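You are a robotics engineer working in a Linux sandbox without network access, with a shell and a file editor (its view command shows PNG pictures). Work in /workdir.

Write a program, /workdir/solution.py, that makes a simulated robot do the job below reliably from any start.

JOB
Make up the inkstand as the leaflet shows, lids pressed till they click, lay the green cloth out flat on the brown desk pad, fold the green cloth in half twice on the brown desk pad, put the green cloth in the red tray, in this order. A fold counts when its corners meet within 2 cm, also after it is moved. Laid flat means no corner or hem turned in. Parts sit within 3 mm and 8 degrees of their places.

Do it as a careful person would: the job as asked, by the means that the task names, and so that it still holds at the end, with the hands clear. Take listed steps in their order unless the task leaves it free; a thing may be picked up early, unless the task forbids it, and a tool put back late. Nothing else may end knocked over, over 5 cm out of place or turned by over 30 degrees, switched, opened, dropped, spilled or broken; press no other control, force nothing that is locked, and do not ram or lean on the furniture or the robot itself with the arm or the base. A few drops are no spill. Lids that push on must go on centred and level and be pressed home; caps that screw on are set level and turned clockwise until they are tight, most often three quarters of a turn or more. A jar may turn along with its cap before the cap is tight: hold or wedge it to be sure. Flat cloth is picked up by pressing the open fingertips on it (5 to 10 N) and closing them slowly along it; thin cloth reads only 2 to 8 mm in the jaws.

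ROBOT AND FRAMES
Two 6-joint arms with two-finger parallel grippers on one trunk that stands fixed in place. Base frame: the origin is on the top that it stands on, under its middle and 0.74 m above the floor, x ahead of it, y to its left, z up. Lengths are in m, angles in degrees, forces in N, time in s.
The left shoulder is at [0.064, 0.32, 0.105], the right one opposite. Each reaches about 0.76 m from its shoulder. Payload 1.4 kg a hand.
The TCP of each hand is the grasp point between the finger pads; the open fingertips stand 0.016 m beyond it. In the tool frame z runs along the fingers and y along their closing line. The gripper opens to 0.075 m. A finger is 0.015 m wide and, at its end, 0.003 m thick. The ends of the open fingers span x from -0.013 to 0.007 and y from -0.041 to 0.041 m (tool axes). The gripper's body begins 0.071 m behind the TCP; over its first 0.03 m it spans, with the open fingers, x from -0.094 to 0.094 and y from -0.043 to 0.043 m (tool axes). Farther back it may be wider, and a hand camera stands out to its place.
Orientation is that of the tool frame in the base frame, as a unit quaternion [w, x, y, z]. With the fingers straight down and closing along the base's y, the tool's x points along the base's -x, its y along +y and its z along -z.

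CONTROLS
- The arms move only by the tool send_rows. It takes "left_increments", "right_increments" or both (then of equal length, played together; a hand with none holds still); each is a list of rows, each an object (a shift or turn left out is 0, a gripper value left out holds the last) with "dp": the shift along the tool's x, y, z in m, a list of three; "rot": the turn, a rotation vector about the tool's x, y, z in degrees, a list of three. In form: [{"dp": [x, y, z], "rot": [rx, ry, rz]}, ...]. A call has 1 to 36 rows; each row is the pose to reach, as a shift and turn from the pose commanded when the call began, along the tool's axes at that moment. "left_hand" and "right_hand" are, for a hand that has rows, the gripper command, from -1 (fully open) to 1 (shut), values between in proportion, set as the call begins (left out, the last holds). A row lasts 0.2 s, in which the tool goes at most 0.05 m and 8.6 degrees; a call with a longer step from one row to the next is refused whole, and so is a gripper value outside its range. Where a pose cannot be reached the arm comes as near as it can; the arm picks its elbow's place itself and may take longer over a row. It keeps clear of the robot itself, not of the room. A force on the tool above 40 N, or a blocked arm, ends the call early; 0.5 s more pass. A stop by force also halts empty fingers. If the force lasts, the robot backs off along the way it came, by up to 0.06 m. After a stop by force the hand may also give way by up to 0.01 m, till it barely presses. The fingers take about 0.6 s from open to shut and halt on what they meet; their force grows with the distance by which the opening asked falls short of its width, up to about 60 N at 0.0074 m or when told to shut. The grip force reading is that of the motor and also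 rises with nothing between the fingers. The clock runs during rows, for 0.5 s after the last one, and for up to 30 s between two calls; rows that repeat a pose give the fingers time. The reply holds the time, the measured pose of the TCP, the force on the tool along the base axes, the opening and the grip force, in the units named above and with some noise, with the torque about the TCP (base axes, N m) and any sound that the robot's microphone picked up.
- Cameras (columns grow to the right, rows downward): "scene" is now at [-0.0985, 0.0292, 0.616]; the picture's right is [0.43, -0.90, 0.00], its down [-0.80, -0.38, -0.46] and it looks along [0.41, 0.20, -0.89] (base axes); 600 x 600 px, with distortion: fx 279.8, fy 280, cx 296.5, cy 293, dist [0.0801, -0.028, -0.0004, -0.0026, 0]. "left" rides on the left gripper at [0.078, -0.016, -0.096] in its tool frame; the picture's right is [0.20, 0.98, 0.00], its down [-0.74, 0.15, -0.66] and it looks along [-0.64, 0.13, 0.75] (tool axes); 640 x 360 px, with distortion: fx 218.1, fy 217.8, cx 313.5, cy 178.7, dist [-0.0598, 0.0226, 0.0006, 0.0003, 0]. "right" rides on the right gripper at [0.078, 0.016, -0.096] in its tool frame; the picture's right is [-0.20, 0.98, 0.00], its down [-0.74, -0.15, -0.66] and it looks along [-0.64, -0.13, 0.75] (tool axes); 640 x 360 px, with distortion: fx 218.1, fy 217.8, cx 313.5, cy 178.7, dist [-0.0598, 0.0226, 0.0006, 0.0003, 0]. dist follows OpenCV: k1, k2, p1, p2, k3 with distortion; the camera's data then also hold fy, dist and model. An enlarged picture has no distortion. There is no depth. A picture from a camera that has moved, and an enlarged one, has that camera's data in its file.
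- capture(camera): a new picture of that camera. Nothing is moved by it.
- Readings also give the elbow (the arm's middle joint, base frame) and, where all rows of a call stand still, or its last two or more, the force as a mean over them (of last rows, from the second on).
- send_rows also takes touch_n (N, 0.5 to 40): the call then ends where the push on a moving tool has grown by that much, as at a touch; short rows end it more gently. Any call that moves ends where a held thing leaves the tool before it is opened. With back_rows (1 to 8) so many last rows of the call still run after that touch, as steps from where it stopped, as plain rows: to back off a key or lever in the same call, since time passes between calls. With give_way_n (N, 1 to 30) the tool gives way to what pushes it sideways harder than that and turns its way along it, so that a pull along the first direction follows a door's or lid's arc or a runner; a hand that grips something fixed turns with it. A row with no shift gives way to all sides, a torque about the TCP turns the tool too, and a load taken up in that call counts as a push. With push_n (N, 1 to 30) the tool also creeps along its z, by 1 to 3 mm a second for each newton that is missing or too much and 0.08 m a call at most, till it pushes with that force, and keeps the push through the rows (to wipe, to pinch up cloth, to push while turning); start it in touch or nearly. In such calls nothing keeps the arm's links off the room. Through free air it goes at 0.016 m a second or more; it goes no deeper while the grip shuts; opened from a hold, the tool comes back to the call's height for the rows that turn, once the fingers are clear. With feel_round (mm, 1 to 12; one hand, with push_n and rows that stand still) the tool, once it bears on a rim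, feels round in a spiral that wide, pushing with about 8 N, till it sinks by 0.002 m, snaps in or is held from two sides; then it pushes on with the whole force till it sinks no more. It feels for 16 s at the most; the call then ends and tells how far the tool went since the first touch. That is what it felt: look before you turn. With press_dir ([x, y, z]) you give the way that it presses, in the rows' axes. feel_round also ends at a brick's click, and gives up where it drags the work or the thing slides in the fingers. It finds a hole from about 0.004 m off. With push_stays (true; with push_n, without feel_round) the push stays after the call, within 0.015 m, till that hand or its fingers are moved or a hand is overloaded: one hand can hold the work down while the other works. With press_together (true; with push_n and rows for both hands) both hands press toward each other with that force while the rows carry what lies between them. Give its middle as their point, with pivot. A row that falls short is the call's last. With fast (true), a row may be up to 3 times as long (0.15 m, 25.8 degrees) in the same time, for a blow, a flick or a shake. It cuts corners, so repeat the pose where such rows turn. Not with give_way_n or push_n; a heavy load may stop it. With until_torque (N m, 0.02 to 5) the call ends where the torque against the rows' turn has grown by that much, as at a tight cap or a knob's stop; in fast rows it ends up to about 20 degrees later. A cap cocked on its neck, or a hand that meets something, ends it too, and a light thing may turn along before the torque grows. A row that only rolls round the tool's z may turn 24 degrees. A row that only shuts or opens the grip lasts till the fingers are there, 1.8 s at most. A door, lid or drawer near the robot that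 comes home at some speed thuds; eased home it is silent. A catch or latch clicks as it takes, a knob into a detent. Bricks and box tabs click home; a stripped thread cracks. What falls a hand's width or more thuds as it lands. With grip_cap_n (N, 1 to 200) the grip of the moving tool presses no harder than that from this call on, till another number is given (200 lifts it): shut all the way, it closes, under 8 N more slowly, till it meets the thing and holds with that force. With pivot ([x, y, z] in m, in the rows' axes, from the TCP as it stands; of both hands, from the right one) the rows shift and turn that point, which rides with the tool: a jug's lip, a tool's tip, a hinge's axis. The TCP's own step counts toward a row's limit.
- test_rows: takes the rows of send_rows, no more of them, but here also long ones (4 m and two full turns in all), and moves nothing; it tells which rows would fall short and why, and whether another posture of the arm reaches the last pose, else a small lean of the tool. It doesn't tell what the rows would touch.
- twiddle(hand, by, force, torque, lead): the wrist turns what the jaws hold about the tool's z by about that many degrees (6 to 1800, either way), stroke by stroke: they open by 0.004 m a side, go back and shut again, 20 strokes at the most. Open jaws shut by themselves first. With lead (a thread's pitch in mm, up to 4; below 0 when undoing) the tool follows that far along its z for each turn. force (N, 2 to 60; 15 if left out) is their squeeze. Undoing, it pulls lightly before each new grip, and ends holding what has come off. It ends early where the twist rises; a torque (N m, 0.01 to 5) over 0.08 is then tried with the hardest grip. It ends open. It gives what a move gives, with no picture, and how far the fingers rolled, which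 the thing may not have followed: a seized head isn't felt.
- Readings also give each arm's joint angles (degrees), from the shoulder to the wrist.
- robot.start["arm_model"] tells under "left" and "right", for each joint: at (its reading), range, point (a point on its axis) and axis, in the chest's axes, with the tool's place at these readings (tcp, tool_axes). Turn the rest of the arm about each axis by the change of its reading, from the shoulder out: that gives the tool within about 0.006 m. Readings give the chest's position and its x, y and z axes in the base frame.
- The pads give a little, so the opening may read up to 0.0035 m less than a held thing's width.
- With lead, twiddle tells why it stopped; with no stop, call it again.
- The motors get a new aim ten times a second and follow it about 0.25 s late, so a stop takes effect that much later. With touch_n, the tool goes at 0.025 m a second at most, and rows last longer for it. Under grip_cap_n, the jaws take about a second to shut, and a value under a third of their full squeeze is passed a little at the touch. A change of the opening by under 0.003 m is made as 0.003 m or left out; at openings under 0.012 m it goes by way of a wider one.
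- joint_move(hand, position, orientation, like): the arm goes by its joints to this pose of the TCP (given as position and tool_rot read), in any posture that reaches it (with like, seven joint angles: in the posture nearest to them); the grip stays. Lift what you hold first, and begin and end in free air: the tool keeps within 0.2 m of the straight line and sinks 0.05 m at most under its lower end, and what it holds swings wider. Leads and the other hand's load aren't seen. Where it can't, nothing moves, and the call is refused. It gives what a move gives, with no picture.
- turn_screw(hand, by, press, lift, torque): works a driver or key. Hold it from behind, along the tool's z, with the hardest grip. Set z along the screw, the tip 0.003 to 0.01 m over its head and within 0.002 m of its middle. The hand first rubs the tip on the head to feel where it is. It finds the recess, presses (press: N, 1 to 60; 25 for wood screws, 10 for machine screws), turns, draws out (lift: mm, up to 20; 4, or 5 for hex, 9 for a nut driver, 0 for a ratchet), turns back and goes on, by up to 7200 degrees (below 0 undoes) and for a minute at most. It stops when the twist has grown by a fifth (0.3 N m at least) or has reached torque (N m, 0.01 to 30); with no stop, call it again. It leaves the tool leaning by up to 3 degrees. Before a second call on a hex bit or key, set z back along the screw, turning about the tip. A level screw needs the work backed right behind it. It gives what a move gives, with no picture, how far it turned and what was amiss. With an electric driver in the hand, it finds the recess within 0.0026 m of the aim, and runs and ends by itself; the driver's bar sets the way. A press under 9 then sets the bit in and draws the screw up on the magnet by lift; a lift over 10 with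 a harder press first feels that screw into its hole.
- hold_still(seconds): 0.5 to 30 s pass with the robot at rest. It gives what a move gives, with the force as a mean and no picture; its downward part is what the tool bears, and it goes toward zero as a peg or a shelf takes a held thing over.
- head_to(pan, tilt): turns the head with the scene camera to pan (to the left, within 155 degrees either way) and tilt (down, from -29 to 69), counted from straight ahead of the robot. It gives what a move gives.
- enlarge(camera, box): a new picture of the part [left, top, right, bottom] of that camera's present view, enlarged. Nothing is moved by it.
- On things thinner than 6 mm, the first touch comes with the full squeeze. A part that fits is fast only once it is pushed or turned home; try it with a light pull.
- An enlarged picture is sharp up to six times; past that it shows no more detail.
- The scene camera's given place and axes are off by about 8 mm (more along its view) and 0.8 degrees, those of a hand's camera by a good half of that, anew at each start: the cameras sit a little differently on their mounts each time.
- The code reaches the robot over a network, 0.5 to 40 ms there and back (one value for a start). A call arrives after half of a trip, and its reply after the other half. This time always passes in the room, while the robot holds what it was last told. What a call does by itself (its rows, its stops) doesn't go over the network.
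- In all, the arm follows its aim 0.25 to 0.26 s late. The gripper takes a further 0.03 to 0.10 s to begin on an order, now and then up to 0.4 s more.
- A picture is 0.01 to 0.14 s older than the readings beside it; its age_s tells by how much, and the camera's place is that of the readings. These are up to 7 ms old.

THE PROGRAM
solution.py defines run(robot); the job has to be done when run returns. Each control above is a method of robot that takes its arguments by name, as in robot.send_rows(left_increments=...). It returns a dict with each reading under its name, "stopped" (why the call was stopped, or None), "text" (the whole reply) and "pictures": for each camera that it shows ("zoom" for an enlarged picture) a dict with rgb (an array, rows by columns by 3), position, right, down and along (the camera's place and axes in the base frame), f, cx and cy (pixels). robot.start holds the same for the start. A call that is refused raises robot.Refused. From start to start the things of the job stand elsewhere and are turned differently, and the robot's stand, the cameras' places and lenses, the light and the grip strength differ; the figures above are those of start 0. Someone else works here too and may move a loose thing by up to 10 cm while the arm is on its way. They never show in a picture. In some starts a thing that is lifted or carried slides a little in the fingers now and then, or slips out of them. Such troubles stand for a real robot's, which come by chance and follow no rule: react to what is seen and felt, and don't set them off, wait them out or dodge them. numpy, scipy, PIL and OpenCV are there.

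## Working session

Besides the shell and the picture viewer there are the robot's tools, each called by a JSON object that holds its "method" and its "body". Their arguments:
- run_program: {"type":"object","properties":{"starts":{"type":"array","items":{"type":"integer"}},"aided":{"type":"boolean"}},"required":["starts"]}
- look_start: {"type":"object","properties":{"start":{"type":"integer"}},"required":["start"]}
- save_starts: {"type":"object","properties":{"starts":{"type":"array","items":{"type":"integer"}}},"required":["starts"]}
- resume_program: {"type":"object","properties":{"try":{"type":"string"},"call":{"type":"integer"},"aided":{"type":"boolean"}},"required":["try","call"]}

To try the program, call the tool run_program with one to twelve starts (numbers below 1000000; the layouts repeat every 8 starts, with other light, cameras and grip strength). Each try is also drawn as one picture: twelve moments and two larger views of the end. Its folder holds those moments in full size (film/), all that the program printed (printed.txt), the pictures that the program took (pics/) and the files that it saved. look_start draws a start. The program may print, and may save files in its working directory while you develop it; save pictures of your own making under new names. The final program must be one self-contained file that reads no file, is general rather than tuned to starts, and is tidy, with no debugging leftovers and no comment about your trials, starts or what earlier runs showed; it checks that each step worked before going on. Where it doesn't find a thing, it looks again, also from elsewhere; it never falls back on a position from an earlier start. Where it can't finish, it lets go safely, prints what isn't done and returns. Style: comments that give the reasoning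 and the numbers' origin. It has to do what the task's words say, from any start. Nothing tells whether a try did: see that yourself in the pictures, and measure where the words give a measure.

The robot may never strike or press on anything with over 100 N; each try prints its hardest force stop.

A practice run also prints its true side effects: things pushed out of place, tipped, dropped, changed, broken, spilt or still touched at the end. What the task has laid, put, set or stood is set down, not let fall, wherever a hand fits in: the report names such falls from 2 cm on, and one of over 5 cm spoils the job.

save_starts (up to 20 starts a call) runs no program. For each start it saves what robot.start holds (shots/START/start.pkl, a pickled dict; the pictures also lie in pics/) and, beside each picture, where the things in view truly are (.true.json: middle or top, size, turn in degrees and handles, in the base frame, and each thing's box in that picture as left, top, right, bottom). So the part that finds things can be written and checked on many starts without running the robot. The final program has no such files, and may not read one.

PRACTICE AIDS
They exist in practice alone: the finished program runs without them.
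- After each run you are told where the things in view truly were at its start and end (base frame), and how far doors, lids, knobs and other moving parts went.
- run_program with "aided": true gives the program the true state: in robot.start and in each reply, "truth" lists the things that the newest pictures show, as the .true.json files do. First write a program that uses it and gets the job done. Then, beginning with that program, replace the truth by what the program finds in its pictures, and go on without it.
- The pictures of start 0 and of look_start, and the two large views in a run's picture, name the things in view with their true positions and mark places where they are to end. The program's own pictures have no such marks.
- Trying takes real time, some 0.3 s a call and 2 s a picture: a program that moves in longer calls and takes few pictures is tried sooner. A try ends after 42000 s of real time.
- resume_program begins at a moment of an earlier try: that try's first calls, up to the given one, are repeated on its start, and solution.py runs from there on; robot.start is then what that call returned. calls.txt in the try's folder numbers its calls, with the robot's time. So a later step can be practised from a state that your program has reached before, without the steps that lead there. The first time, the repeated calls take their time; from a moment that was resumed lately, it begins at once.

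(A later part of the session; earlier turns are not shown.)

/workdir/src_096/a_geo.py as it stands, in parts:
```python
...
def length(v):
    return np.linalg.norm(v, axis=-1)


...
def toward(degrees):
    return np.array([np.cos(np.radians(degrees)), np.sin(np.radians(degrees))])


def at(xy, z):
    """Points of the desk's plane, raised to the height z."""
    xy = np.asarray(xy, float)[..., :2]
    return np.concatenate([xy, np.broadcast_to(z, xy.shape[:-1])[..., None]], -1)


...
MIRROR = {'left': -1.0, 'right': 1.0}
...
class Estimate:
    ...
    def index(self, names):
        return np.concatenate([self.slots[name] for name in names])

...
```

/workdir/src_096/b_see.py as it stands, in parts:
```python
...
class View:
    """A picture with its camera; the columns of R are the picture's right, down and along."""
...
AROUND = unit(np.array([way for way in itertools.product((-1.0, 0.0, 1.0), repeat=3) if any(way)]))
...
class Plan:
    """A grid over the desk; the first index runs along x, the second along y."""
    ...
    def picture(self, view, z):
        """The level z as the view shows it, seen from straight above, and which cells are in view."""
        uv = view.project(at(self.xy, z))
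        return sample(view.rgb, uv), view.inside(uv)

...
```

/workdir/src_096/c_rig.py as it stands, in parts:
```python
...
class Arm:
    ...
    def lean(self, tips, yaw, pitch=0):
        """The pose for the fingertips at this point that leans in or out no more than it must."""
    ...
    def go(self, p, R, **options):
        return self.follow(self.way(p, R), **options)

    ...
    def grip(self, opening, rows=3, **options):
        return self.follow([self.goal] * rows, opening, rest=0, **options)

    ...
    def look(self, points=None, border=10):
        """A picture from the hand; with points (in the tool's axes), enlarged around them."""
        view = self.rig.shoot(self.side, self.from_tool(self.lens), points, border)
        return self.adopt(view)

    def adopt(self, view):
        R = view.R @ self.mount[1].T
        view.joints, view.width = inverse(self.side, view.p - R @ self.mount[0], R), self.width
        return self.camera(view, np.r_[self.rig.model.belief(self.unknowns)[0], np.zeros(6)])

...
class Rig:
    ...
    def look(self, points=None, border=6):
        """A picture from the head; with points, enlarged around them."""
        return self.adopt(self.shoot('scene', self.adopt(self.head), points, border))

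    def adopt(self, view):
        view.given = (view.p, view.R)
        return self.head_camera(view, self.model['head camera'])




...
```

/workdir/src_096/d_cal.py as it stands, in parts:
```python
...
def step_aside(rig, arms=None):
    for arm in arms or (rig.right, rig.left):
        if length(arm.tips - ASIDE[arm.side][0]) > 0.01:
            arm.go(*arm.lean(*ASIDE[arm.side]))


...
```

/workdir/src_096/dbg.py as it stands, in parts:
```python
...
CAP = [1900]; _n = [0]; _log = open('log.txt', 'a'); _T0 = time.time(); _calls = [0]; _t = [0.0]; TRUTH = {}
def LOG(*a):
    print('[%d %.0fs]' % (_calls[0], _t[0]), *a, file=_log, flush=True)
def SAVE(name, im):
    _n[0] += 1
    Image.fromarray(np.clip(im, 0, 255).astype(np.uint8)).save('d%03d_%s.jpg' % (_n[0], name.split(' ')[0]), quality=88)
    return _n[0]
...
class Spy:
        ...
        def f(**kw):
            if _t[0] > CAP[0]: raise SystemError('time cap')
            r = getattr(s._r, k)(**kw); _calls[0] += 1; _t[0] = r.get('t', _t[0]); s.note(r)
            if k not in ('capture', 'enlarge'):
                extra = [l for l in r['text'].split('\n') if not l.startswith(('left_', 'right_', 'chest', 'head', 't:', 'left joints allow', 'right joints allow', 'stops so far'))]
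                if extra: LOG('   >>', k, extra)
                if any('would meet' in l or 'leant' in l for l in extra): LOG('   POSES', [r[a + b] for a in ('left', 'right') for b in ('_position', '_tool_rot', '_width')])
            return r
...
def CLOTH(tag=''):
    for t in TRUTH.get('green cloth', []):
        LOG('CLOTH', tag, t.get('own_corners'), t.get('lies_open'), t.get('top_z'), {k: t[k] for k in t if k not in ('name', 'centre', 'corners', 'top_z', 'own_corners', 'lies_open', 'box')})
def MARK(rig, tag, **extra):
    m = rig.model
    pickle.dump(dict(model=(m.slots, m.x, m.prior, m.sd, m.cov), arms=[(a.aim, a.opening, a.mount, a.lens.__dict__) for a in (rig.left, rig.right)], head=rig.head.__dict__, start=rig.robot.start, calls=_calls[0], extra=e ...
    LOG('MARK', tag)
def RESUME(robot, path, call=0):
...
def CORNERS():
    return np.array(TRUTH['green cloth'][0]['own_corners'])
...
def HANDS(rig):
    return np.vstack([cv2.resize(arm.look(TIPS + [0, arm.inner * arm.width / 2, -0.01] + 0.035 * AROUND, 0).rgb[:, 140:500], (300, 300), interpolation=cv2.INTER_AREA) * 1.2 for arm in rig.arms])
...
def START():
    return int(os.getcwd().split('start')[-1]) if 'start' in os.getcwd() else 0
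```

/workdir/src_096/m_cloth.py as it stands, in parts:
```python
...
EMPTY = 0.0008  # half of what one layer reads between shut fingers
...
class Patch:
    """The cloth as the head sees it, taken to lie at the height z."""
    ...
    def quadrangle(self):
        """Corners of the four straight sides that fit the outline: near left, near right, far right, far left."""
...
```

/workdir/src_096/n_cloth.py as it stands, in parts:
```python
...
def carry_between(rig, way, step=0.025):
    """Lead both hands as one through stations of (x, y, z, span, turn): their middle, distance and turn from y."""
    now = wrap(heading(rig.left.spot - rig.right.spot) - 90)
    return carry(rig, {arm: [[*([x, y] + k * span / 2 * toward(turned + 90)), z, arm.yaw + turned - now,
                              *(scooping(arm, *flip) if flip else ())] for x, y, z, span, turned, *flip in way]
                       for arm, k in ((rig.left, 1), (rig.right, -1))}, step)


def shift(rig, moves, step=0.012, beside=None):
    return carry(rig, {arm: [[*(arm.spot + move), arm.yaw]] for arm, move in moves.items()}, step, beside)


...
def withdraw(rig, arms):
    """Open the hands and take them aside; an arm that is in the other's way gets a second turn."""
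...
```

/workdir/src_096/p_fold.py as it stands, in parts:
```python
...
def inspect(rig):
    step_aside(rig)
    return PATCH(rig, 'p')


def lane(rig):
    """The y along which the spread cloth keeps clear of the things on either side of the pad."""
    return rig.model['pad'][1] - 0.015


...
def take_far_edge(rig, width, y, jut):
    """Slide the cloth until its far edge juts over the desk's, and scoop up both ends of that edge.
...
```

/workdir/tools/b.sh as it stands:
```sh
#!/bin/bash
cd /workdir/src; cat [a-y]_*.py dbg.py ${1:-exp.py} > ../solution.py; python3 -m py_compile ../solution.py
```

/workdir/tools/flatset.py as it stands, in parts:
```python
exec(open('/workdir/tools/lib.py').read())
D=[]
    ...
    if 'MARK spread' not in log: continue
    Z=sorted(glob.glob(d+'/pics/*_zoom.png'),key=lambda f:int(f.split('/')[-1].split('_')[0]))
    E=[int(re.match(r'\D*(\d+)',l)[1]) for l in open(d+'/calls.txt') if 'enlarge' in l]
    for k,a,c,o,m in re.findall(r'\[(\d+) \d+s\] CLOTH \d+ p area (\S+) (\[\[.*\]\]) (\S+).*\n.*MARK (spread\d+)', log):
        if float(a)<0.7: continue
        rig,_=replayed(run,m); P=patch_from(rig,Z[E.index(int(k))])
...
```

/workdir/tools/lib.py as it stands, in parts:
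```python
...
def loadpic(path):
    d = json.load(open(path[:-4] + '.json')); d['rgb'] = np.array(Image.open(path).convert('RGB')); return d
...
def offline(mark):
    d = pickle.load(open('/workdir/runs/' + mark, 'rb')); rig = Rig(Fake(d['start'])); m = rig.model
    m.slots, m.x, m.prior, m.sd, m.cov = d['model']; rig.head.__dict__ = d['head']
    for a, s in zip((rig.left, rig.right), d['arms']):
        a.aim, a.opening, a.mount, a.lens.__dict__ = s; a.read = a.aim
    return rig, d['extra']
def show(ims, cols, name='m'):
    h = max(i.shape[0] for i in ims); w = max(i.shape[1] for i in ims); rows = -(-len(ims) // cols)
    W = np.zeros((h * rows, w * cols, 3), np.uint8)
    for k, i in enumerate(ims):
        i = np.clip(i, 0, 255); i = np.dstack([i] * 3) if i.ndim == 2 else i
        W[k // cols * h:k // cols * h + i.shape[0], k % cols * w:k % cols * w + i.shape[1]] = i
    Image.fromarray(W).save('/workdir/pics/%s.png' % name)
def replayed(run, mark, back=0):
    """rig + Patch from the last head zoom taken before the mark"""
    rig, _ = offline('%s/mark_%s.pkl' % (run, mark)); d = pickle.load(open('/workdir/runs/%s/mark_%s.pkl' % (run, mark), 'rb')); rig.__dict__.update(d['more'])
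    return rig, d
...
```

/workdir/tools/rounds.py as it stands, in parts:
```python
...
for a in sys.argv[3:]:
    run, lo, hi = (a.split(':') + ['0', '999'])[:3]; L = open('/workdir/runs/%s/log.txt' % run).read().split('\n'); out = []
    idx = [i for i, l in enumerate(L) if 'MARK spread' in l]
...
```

View /workdir/pics/m.png

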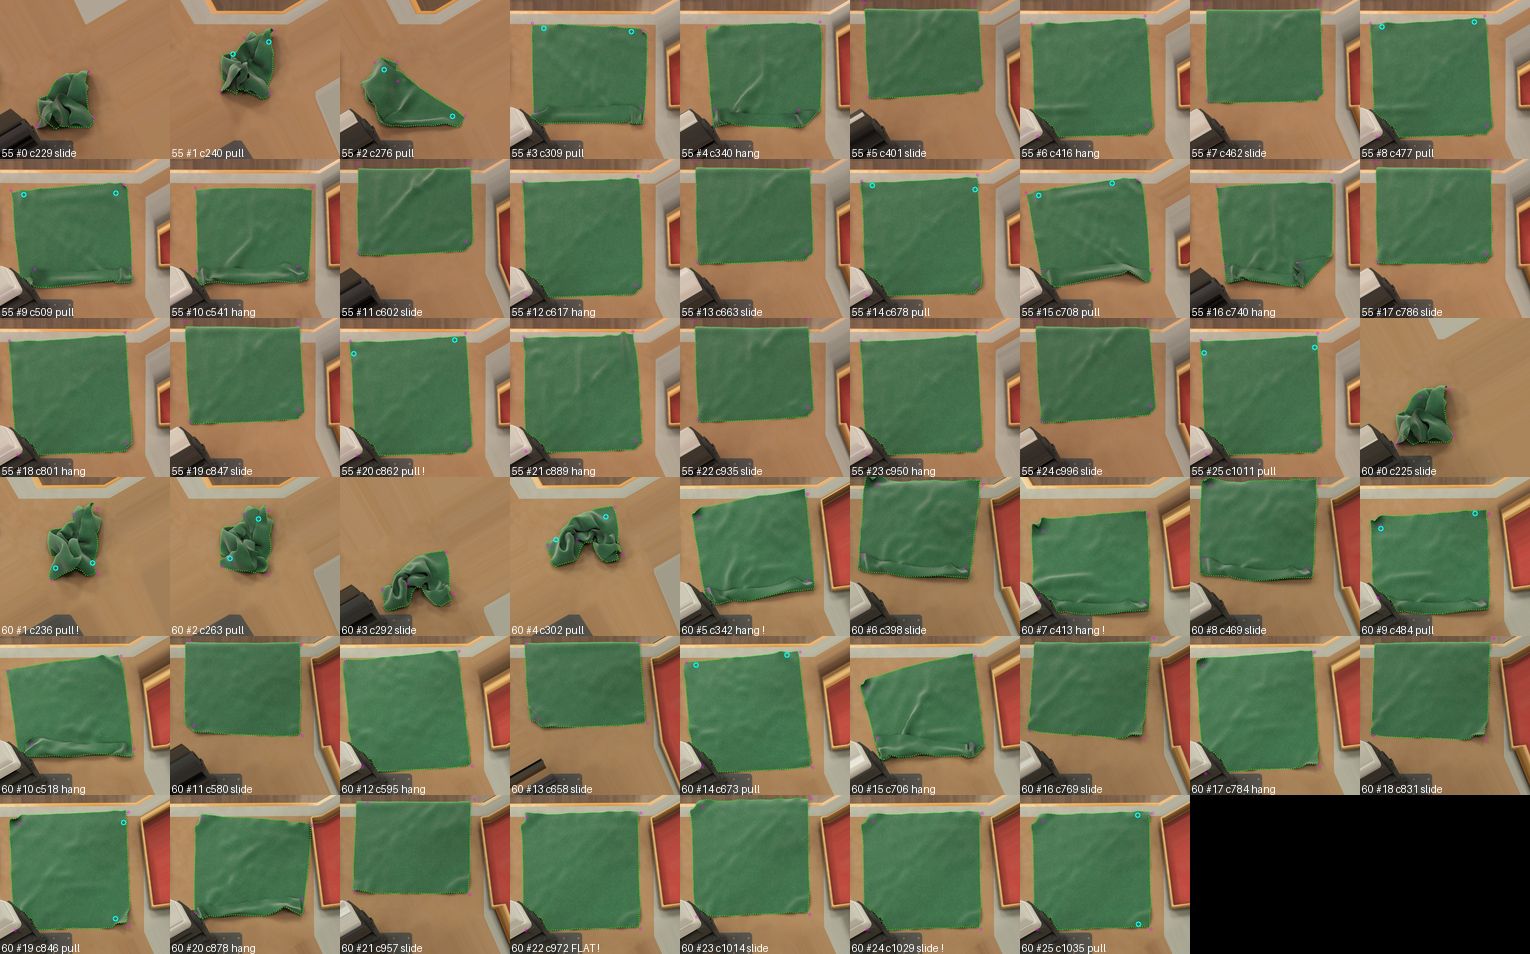

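```bash
cd /workdir && cat > tools/corner.py <<'E'
"""corner.py run idx from to ...: close-ups of one true corner over the spreading rounds"""
exec(open('/workdir/tools/lib.py').read())
ims=[]
for a in sys.argv[1:]:
    run,idx,rs=a.split(':'); d='/workdir/runs/'+run; log=open(d+'/log.txt').read()
    Z=sorted(glob.glob(d+'/pics/*_zoom.png'),key=lambda f:int(f.split('/')[-1].split('_')[0]))
    E=[int(re.match(r'\D*(\d+)',l)[1]) for l in open(d+'/calls.txt') if 'enlarge' in l]
    R=re.findall(r'\[(\d+) \d+s\] CLOTH \d+ p area (\S+) (\[\[.*\]\]) (\S+).*\n.*MARK (spread\d+)', log)
    rig,_=replayed(run,'ink')
    if ',' in idx: n,x,y=map(float,idx.split(',')); idx=length(np.array(eval(R[int(n)][2]))[:,:2]-[x,y]).argmin()
    print(run,'corner',idx)
    for n in map(int,rs.split(',')):
        v=rig.adopt(View(loadpic(Z[E.index(int(R[n][0]))]))); c=np.array(eval(R[n][2]))[int(idx)]
        plan=Plan(c[:2]-0.04,c[:2]+0.04,0.0004); im=plan.picture(v,c[2])[0][:200,:200]; im=(255*(im/255)**0.7*1.15).clip(0,255).astype(np.uint8)[::-1,::-1].copy()
        cv2.circle(im,(100,100),2,(255,0,255),-1); cv2.putText(im,'%s #%d z%.0f'%(run[-2:],n,c[2]*1000),(2,12),0,0.45,(255,255,255)); ims.append(im)
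show(ims,9)
E
python3 tools/rounds.py 9 0.37 096_start48 096_start56:0:12 && cp pics/m.png pics/m2.png; python3 tools/corner.py 096_start55:6,0.1,0.05:0,1,2,3,4,5,6,9,15 096_start60:5,0.4,0.36:1,2,3,4,5,7,11,17,22
```

```text
(1530, 636)
096_start55 corner 3
096_start60 corner 3
```

View /workdir/pics/m.png

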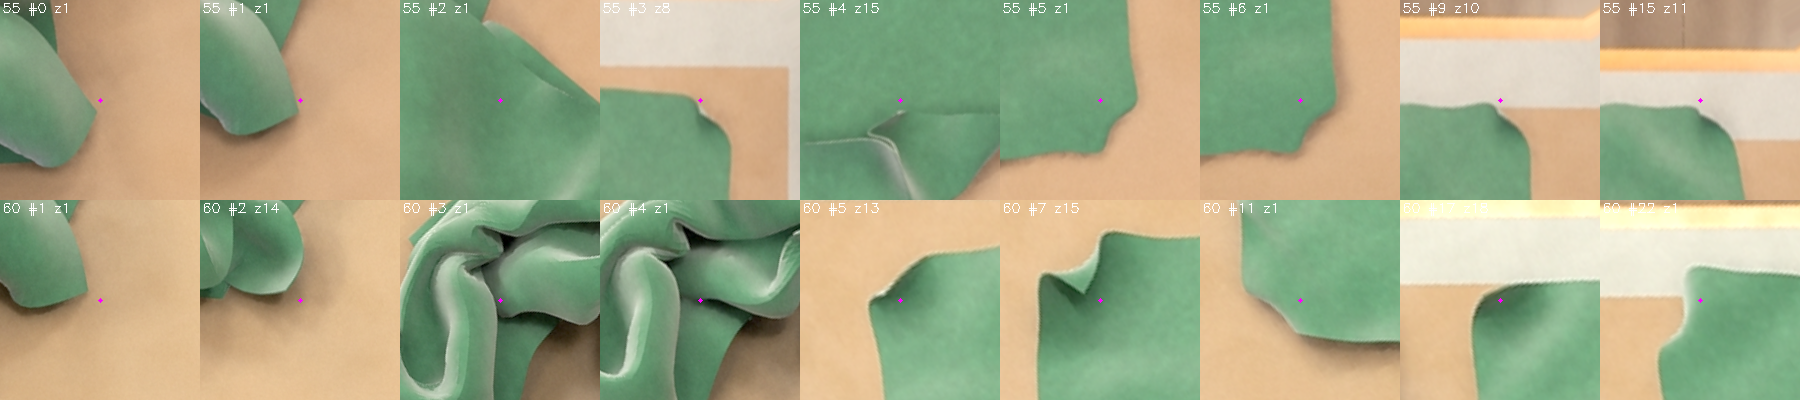

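View /workdir/pics/m2.png

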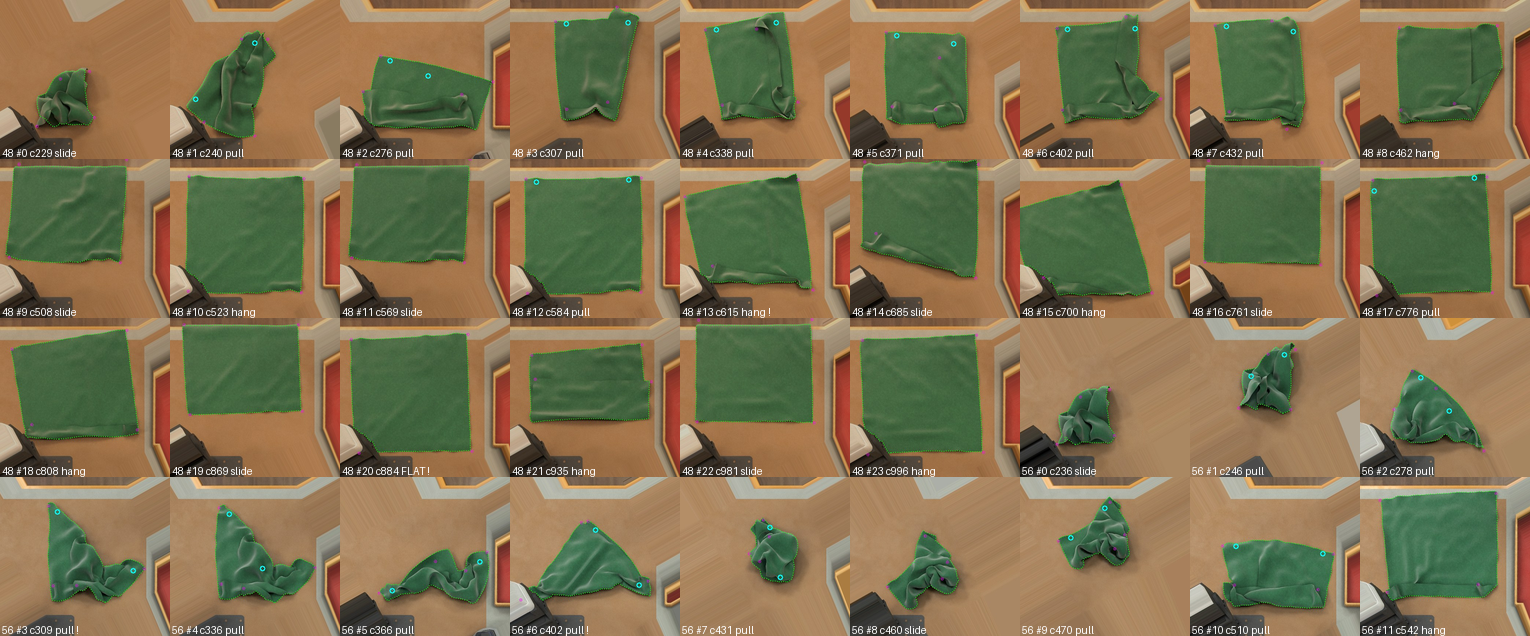

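```bash
cd /workdir && cat src/exp_wipe.txt | head -60; grep -n "MARK spread309" -B1 runs/096_start55/log.txt | cut -c1-200; grep -n "MARK spread342" -B1 runs/096_start60/log.txt | cut -c1-200; sed -n '/^def down/,/^def /p' src/a_geo.py; grep -n "^ASIDE" -A2 src/d_cal.py
```

```text
def strokes(rig, arm, hold, ways, force):
    other = arm.other
    other.yaw, other.tilt, other.opening = other.outward(hold), (25, 0, 0), 0.004
    set_down(rig, {other: (at(hold, 0.04), down(other.yaw, *other.tilt))}, 16)
    for start, end in ways:
        lean = turn(25 * at(toward(heading(end - start) + 90), 0)) @ down(arm.outward(start))
        arm.opening = 0.004
        R = compromise({arm: (at(end, 0), lean)})[1][0][1]
        arm.yaw, *arm.tilt = *angles_of(R), 0
        set_down(rig, {arm: (at(start, 0.03), R)}, force)
        push(arm, arm.line(arm.goal[0] + at(end - start, 0), step=0.004), force)
        LOG('stroke', np.round(arm.tilt), arm.force, ((arm.tips - at(end, 0)) * 1000).round(), other.force, ((other.read[0] - other.aim[0]) * 1000).round())
        shift(rig, {arm: 0.03 * UP})
    lift_off(rig, [other])

def main(robot):
    run, call = {33: ('078', 360), 26: ('078', 674)}[START()]
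    rig, _ = RESUME(robot, '/workdir/runs/%s_start%d/mark_spread%d.pkl' % (run, START(), call))
    patch = inspect(rig); ends = patch.far_corners()
    slide(rig, dict(zip(rig.arms, ends + [[-0.09, 0.02], [-0.09, -0.02]])), ends.mean(0), ends.mean(0) + [0.07, 0.04], 0)
    for k in range(4):
        patch = inspect(rig); q = patch.quadrangle(); is_oblong(patch, CLOTH_SIDE, CLOTH_SIDE, 0.011)
        c, u, v = q[1], unit(q[0] - q[1]), unit(q[2] - q[1])
        NEAR(rig, 'near', at(c + 0.02 * (u + v), 0), 0.04)
        if k == 3: break
        ways = [[(c + 0.03 * (u + v), c - 0.02 * (u + v))], [(c + 0.06 * u + 0.018 * v, c - 0.025 * u)], [(c + 0.035 * u + 0.025 * v, c - 0.025 * u - 0.015 * v)]][k]
        try: strokes(rig, rig.right, c + [0.13 * (u + v), 0.18 * u + 0.05 * v, 0.15 * u + 0.1 * v][k], ways, [1, 1, 3][k])
        except MISHAPS as t: LOG('TROUBLE', t, WHERE(t)); put_down(rig)
134-[309 532s] CLOTH 28 p area 0.84 [[0.177, 0.044, 0.002], [0.166, 0.329, 0.002], [0.407, 0.34, 0.001], [0.385, 0.041, 0.008]] 0.82 0.018 {}
135:[309 532s] MARK spread309
148-[342 603s] CLOTH 30 p area 0.85 [[0.423, 0.055, 0.014], [0.189, 0.053, 0.001], [0.163, 0.324, 0.011], [0.361, 0.349, 0.013]] 0.83 0.027 {}
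149:[342 603s] MARK spread342
def down(yaw, pitch=0.0, roll=0.0, spin=0.0):
    """Fingers down, the hand's camera facing the heading yaw.

    pitch swings the tips that way and roll to the left of it; spin then turns the hand about its own axis.
    """
    return rot('z', yaw) @ rot('y', -pitch) @ rot('x', roll) @ rot('z', spin) @ np.diag([-1.0, 1.0, -1.0])


def angles_of(R):
122:ASIDE = {'left': ([0.31, 0.44, 0.20], 25.0), 'right': ([0.36, -0.25, 0.16], 10.0)}  # out of the head's sight of the pad
123-
124-
```

```bash
cd /workdir && cat > src/exp_kink0.txt <<'E'
def CLOSE(rig, c, yaws=(-30, 40, 110), arm=None):
    arm = arm or rig.right; ims = []
    for yaw in yaws:
        arm.go(*arm.lean(at(c[:2] - 0.0 * toward(yaw), 0.06), yaw), opening=0.075)
        p, R = arm.pose
        v = arm.look((at(c[:2], 0.004) + 0.016 * AROUND * [1, 1, 0.3] - p) @ R, 0); ims.append(255 * (v.rgb[:, 90:550] / 255) ** 0.7)
    SAVE('close', np.hstack(ims)); step_aside(rig)
def BEGIN(robot):
    run, call = {55: ('096', 309), 60: ('096', 342)}[START()]
    rig, _ = RESUME(robot, '/workdir/runs/%s_start%d/mark_spread%d.pkl' % (run, START(), call)); CAP[0] = 1e9
    return rig
E
cat src/exp_kink0.txt > src/exp_kink.txt; cat >> src/exp_kink.txt <<'E'
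def main(robot):
    rig = BEGIN(robot); right, left = rig.arms
    inspect(rig); CLOSE(rig, CORNERS()[3])
    y = lane(rig); span, _ = take_far_edge(rig, 0.29, y, 0.02)
    carry_between(rig, [(rig.brink - 0.04, y, 0.06, span, 0)]); SAVE('held', HANDS(rig))
    right.grip(0.003)
    ims = [HANDS(rig)[:300]]
    for k in range(4):
        shift(rig, {right: np.array([0, -0.012, 0])}, 0.004); ims.append(HANDS(rig)[:300]); LOG(right.width, right.SQ)
    SAVE('strip', np.hstack(ims))
    withdraw(rig, rig.arms)
    inspect(rig); CLOSE(rig, CORNERS()[3])
E
tools/b.sh exp_kink.txt
```

```text
(no output)
```

{"method": "resume_program", "body": {"try": "096_start55", "call": 309, "aided": true}}

```text
start 55: the program ran to its end; ended at 547 s after 12 calls; force stops 0; side effects: none; picture: runs/097_start55/film.png
truly, at the start (base frame, m): inkstand base middle [0.102, 0.561, 0.015], turned 79.0 degrees; inkwell middle [0.264, 0.61, 0.027], turned 95.0 degrees; pen socket middle [0.358, 0.501, 0.022], turned 90.0 degrees; desk pen middle [0.336, 0.45, 0.066], turned 90.0 degrees; inkwell middle [0.336, 0.61, 0.027], turned 86.0 degrees; pen socket middle [0.242, 0.501, 0.022], turned 90.0 degrees; desk pen middle [0.264, 0.45, 0.066], turned 90.0 degrees; sand shaker middle [0.3, 0.501, 0.028], turned 90.0 degrees; inkwell lid middle [0.336, 0.55, 0.015], turned 90.0 degrees; inkwell lid middle [0.264, 0.55, 0.015], turned 90.0 degrees; green cloth middle [0.185, 0.217, 0.025], its own corners [[0.276, 0.157, 0.006], [0.256, 0.236, 0.001], [0.128, 0.3, 0.001], [0.152, 0.144, 0.001]], 18% lying open; brown desk pad top [0.2, 0.215, 0.0], turned 90.0 degrees; red tray inside top [0.303, -0.144, 0.005], turned 93.0 degrees; red tray middle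 [0.303, -0.144, 0.011], turned 93.0 degrees; inkstand parts tray middle [0.3, 0.535, 0.019], turned 90.0 degrees; inkstand leaflet middle [-0.151, 0.446, 0.133], turned 94.0 degrees
truly, at the end (base frame, m): inkstand base middle [0.102, 0.561, 0.015], turned 79.0 degrees; inkwell middle [0.094, 0.514, 0.034], turned 79.0 degrees; pen socket middle [0.121, 0.658, 0.029], turned 87.0 degrees; desk pen middle [0.081, 0.464, 0.079], turned 152.0 degrees; inkwell middle [0.112, 0.608, 0.034], turned 79.0 degrees; pen socket middle [0.084, 0.465, 0.029], turned 125.0 degrees; desk pen middle [0.119, 0.657, 0.079], turned 133.0 degrees; sand shaker middle [0.103, 0.561, 0.035], turned 91.0 degrees; inkwell lid middle [0.112, 0.608, 0.056], turned 148.0 degrees; inkwell lid middle [0.094, 0.514, 0.056], turned 161.0 degrees; green cloth middle [0.256, 0.184, 0.002], its own corners [[0.177, 0.044, 0.002], [0.166, 0.329, 0.002], [0.407, 0.34, 0.001], [0.385, 0.041, 0.008]], 82% lying open; brown desk pad top [0.2, 0.215, 0.0], turned 90.0 degrees; red tray inside top [0.303, -0.144, 0.005], turned 93.0 degrees; red tray middle [0.303, -0.144, 0.011], turned 93.0 degrees; inkstand parts tray middle [0.3, 0.535, 0.019], turned 90.0 degrees
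```

```bash
cd /workdir; cut -c1-220 runs/097_start55/log.txt; ls runs/097_start55; cp runs/097_start55/d002_close.jpg pics/m.jpg
```

```text
[312 533s] CLOTH 1 p area 0.84 [[0.177, 0.044, 0.002], [0.166, 0.329, 0.002], [0.407, 0.34, 0.001], [0.385, 0.041, 0.008]] 0.82 0.018 {}
[321 547s] CLOTH 3 p area 0.84 [[0.177, 0.044, 0.002], [0.166, 0.329, 0.002], [0.407, 0.34, 0.001], [0.385, 0.041, 0.008]] 0.82 0.018 {}
[321 547s] FAILED Trouble('the cloth shows no straight edge') [('main', 2521), ('take_far_edge', 2055)]
calls.txt
d001_p.jpg
d002_close.jpg
d003_p.jpg
film
film.png
log.txt
pics
printed.txt
solution.py
```

View /workdir/pics/m.jpg

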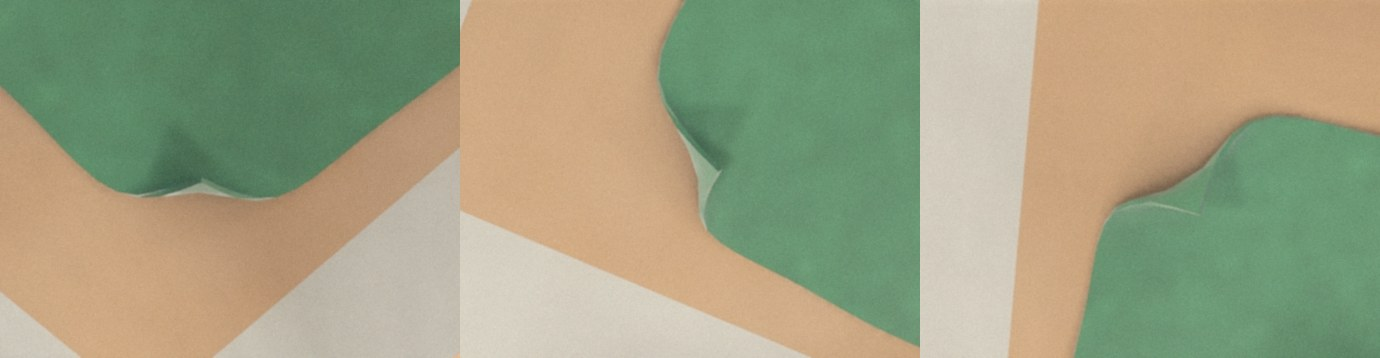

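```bash
cd /workdir && cat >> src/exp_kink0.txt <<'E'
Patch.far_edge = lambda self, *a: self.quadrangle()[2:]
E
cat src/exp_kink0.txt > src/exp_kink.txt; cat >> src/exp_kink.txt <<'E'
def main(robot):
    rig = BEGIN(robot); right, left = rig.arms
    y = lane(rig); span, _ = take_far_edge(rig, 0.29, y, 0.02)
    carry_between(rig, [(rig.brink - 0.04, y, 0.06, span, 0)])
    ims = [HANDS(rig)[:300]]
    right.grip(0.003)
    ims += [HANDS(rig)[:300]]
    for k in range(4):
        shift(rig, {right: np.array([0, -0.012, 0])}, 0.004); ims.append(HANDS(rig)[:300]); LOG(right.width, right.SQ)
    SAVE('strip', np.hstack(ims))
    withdraw(rig, rig.arms)
    inspect(rig); CLOSE(rig, CORNERS()[3])
E
tools/b.sh exp_kink.txt; cat > tools/stack.py <<'E'
import sys, glob
from PIL import Image
fs=sorted(f for p in sys.argv[3:] for f in glob.glob('/workdir/runs/%s*/d*_%s.jpg'%(sys.argv[1],p))); s=float(sys.argv[2])
ims=[Image.open(f) for f in fs]; ims=[i.resize((int(i.width*s),int(i.height*s)),Image.LANCZOS) for i in ims]
W=Image.new('RGB',(max(i.width for i in ims),sum(i.height for i in ims))); y=0
for i in ims: W.paste(i,(0,y)); y+=i.height
W.save('/workdir/pics/m.png')
E
```

```text
(no output)
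```

{"method": "resume_program", "body": {"try": "096_start55", "call": 309, "aided": true}}

```text
start 55: the program ran to its end; ended at 640 s after 79 calls; force stops 0; side effects: none; picture: runs/098_start55/film.png
truly, at the start (base frame, m): inkstand base middle [0.102, 0.561, 0.015], turned 79.0 degrees; inkwell middle [0.264, 0.61, 0.027], turned 95.0 degrees; pen socket middle [0.358, 0.501, 0.022], turned 90.0 degrees; desk pen middle [0.336, 0.45, 0.066], turned 90.0 degrees; inkwell middle [0.336, 0.61, 0.027], turned 86.0 degrees; pen socket middle [0.242, 0.501, 0.022], turned 90.0 degrees; desk pen middle [0.264, 0.45, 0.066], turned 90.0 degrees; sand shaker middle [0.3, 0.501, 0.028], turned 90.0 degrees; inkwell lid middle [0.336, 0.55, 0.015], turned 90.0 degrees; inkwell lid middle [0.264, 0.55, 0.015], turned 90.0 degrees; green cloth middle [0.185, 0.217, 0.025], its own corners [[0.276, 0.157, 0.006], [0.256, 0.236, 0.001], [0.128, 0.3, 0.001], [0.152, 0.144, 0.001]], 18% lying open; brown desk pad top [0.2, 0.215, 0.0], turned 90.0 degrees; red tray inside top [0.303, -0.144, 0.005], turned 93.0 degrees; red tray middle [0.303, -0.144, 0.011], turned 93.0 degrees; inkstand parts tray middle [0.3, 0.535, 0.019], turned 90.0 degrees; inkstand leaflet middle [-0.151, 0.446, 0.133], turned 94.0 degrees
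truly, at the end (base frame, m): inkstand base middle [0.102, 0.561, 0.015], turned 79.0 degrees; inkwell middle [0.094, 0.514, 0.034], turned 79.0 degrees; pen socket middle [0.121, 0.658, 0.029], turned 87.0 degrees; desk pen middle [0.081, 0.464, 0.079], turned 152.0 degrees; inkwell middle [0.112, 0.608, 0.034], turned 79.0 degrees; pen socket middle [0.084, 0.465, 0.029], turned 125.0 degrees; desk pen middle [0.119, 0.657, 0.079], turned 133.0 degrees; sand shaker middle [0.103, 0.561, 0.035], turned 91.0 degrees; inkwell lid middle [0.112, 0.608, 0.056], turned 148.0 degrees; inkwell lid middle [0.094, 0.514, 0.056], turned 161.0 degrees; green cloth middle [0.319, 0.197, 0.002], its own corners [[0.254, 0.052, 0.002], [0.219, 0.334, 0.002], [0.453, 0.368, -0.002], [0.466, 0.065, -0.003]], 81% lying open; brown desk pad top [0.2, 0.215, 0.0], turned 90.0 degrees; red tray inside top [0.303, -0.144, 0.005], turned 93.0 degrees; red tray middle [0.303, -0.144, 0.011], turned 93.0 degrees; inkstand parts tray middle [0.3, 0.535, 0.019], turned 90.0 degrees
```

```bash
cd /workdir; cut -c1-200 runs/098_start55/log.txt; python3 tools/stack.py 098 0.7 scoop strip close
```

```text
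[312 533s] CLOTH 1 p area 0.84 [[0.177, 0.044, 0.002], [0.166, 0.329, 0.002], [0.407, 0.34, 0.001], [0.385, 0.041, 0.008]] 0.82 0.018 {}
[312 533s] ends [0.3919 0.0268 0.4058 0.3406]
[323 556s]    slide [ 1. -0.  1.] [ 0.  1. -1.] | [-4. -1.  8.] [-6. -2.  3.] [array([12., -4.,  0.]), array([ 0., -0.,  0.])]
[327 562s] CLOTH 2 p area 0.82 [[0.243, 0.051, 0.002], [0.22, 0.336, 0.002], [0.459, 0.355, -0.005], [0.452, 0.055, 0.005]] 0.83 0.019 {}
[327 562s] ends [0.4434 0.0474 0.4473 0.3503]
[338 583s]    slide [-0. -2. -0.] [-0.  0. -2.] | [-4.  2. 10.] [-1. -0.  6.] [array([11., -1.,  0.]), array([0., 0., 0.])]
[342 588s] CLOTH 3 p area 0.81 [[0.251, 0.049, 0.002], [0.22, 0.334, 0.002], [0.459, 0.357, -0.005], [0.461, 0.057, 0.002]] 0.82 0.019 {}
[342 588s] ends [0.4481 0.0471 0.4453 0.3524]
[357 606s] scoop [0.0016, 0.0016]
[366 611s] 0.0032 0.2
[369 613s] 0.0033 1.3
[372 615s] 0.0032 0.0
[375 616s] 0.0032 0.0
[381 625s] CLOTH 6 p area 0.80 [[0.254, 0.052, 0.002], [0.219, 0.334, 0.002], [0.453, 0.368, -0.002], [0.466, 0.065, -0.003]] 0.81 0.019 {}
```

View /workdir/pics/m.png

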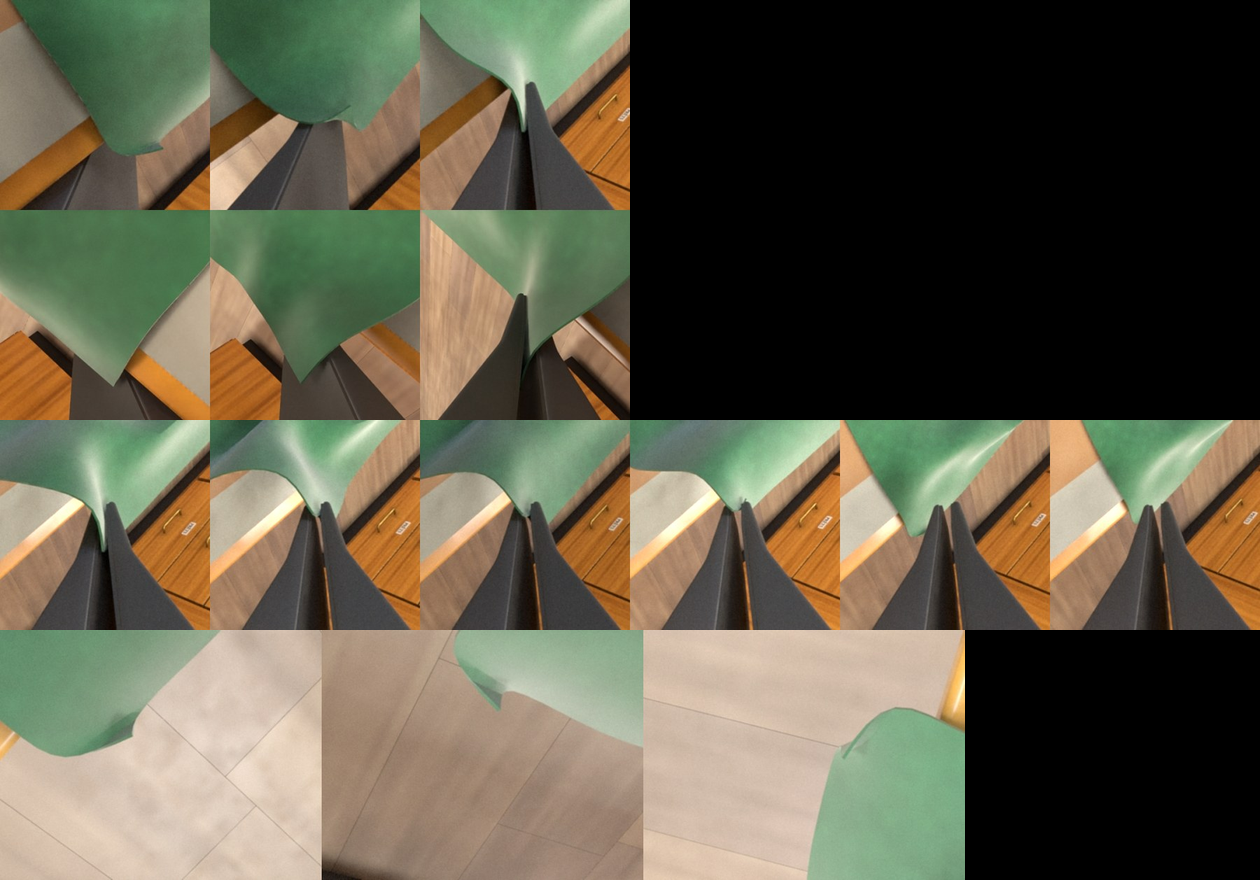

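```bash
cd /workdir && cat src/exp_kink0.txt > src/exp_kink.txt; cat >> src/exp_kink.txt <<'E'
def main(robot):
    rig = BEGIN(robot); right, left = rig.arms
    for cap, way in ((4, [0.003, -0.009, 0]), (8, [0.0, -0.009, 0.0])):
        y = lane(rig); span, _ = take_far_edge(rig, 0.29, y, 0.024)
        carry_between(rig, [(rig.brink - 0.07, y, 0.04, span, 0)])
        right.grip(0.0, grip_cap_n=cap); LOG(right.width, right.SQ)
        ims = [HANDS(rig)[:300]]
        for k in range(11):
            with contextlib.suppress(Trouble): shift(rig, {right: np.array(way)}, 0.004)
            ims.append(HANDS(rig)[:300]); LOG(right.width, right.SQ, 'lag %.1f' % (1000 * sum(MIRROR[a.side] * (a.read[0] - a.aim[0])[1] for a in rig.arms)))
            if right.width < EMPTY: break
        SAVE('strip', np.hstack(ims[-6:]))
        right.grip(0.03, grip_cap_n=200)
        withdraw(rig, rig.arms)
        inspect(rig); CLOSE(rig, CORNERS()[3])
        if length(CORNERS()[3] - CORNERS()[2]) > 0.307: break
E
tools/b.sh exp_kink.txt
```

```text
(no output)
```

{"method": "resume_program", "body": {"try": "096_start55", "call": 309, "aided": true}}

```text
start 55: the program ran to its end; ended at 717 s after 135 calls; force stops 0; side effects: none; picture: runs/099_start55/film.png
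truly, at the start (base frame, m): inkstand base middle [0.102, 0.561, 0.015], turned 79.0 degrees; inkwell middle [0.264, 0.61, 0.027], turned 95.0 degrees; pen socket middle [0.358, 0.501, 0.022], turned 90.0 degrees; desk pen middle [0.336, 0.45, 0.066], turned 90.0 degrees; inkwell middle [0.336, 0.61, 0.027], turned 86.0 degrees; pen socket middle [0.242, 0.501, 0.022], turned 90.0 degrees; desk pen middle [0.264, 0.45, 0.066], turned 90.0 degrees; sand shaker middle [0.3, 0.501, 0.028], turned 90.0 degrees; inkwell lid middle [0.336, 0.55, 0.015], turned 90.0 degrees; inkwell lid middle [0.264, 0.55, 0.015], turned 90.0 degrees; green cloth middle [0.185, 0.217, 0.025], its own corners [[0.276, 0.157, 0.006], [0.256, 0.236, 0.001], [0.128, 0.3, 0.001], [0.152, 0.144, 0.001]], 18% lying open; brown desk pad top [0.2, 0.215, 0.0], turned 90.0 degrees; red tray inside top [0.303, -0.144, 0.005], turned 93.0 degrees; red tray middle [0.303, -0.144, 0.011], turned 93.0 degrees; inkstand parts tray middle [0.3, 0.535, 0.019], turned 90.0 degrees; inkstand leaflet middle [-0.151, 0.446, 0.133], turned 94.0 degrees
truly, at the end (base frame, m): inkstand base middle [0.102, 0.561, 0.015], turned 79.0 degrees; inkwell middle [0.094, 0.514, 0.034], turned 79.0 degrees; pen socket middle [0.121, 0.658, 0.029], turned 87.0 degrees; desk pen middle [0.081, 0.464, 0.079], turned 152.0 degrees; inkwell middle [0.112, 0.608, 0.034], turned 79.0 degrees; pen socket middle [0.084, 0.465, 0.029], turned 125.0 degrees; desk pen middle [0.119, 0.657, 0.079], turned 133.0 degrees; sand shaker middle [0.103, 0.561, 0.035], turned 91.0 degrees; inkwell lid middle [0.112, 0.608, 0.056], turned 148.0 degrees; inkwell lid middle [0.094, 0.514, 0.056], turned 161.0 degrees; green cloth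 middle [0.394, 0.203, -0.02], its own corners [[0.341, 0.064, 0.002], [0.322, 0.347, 0.002], [0.444, 0.357, -0.113], [0.46, 0.062, -0.103]], 50% lying open; brown desk pad top [0.2, 0.215, 0.0], turned 90.0 degrees; red tray inside top [0.303, -0.144, 0.005], turned 93.0 degrees; inkstand parts tray middle [0.3, 0.535, 0.019], turned 90.0 degrees; red tray middle [0.303, -0.144, 0.011], turned 93.0 degrees
```

```bash
cd /workdir; grep -v -E "slide|ends" runs/099_start55/log.txt | cut -c1-170; python3 tools/stack.py 099 0.7 strip close
```

```text
[312 533s] CLOTH 1 p area 0.84 [[0.177, 0.044, 0.002], [0.166, 0.329, 0.002], [0.407, 0.34, 0.001], [0.385, 0.041, 0.008]] 0.82 0.018 {}
[327 562s] CLOTH 2 p area 0.80 [[0.248, 0.052, 0.002], [0.225, 0.336, 0.002], [0.461, 0.356, -0.012], [0.458, 0.056, 0.003]] 0.82 0.02 {}
[342 588s] CLOTH 3 p area 0.78 [[0.249, 0.055, 0.002], [0.233, 0.34, 0.002], [0.466, 0.355, -0.016], [0.458, 0.055, 0.003]] 0.81 0.019 {}
[357 605s] scoop [0.0016, 0.0016]
[359 609s] 0.0019 6.6
[364 610s] 0.0019 6.3 lag 3.3
[367 612s] 0.0019 6.6 lag 8.7
[370 614s] 0.0019 6.7 lag 14.7
[373 615s] 0.0019 6.7 lag 20.9
[376 617s] 0.0019 6.6 lag 26.1
[379 618s] 0.0022 7.8 lag 31.1
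[380 620s]    >> send_rows ['stopped in row 5 (right hand): the held thing left the tool; the commanded pose is now the measured one']
[382 620s] 0.0 39.8 lag 2.8
[390 631s] CLOTH 6 p area 0.61 [[0.242, 0.054, 0.002], [0.237, 0.337, 0.002], [0.398, 0.351, 0.001], [0.389, 0.053, 0.009]] 0.59 0.019 {}
[399 645s] CLOTH 8 p area 0.61 [[0.242, 0.054, 0.002], [0.237, 0.337, 0.002], [0.398, 0.351, 0.001], [0.389, 0.053, 0.009]] 0.59 0.019 {}
[414 674s] CLOTH 9 p area 0.52 [[0.324, 0.065, 0.002], [0.313, 0.348, 0.002], [0.449, 0.354, -0.101], [0.463, 0.057, -0.084]] 0.55 0.02 {}
[429 700s] CLOTH 10 p area 0.48 [[0.337, 0.064, 0.002], [0.322, 0.348, 0.002], [0.444, 0.356, -0.113], [0.464, 0.055, -0.095]] 0.51 0.021 {}
[444 717s] scoop [0.0, 0.0]
[444 717s] FAILED Trouble('a hand does not hold the cloth') [('main', 2522), ('take_far_edge', 2074), ('scoop', 1986), ('check_hold', 1931)]
```

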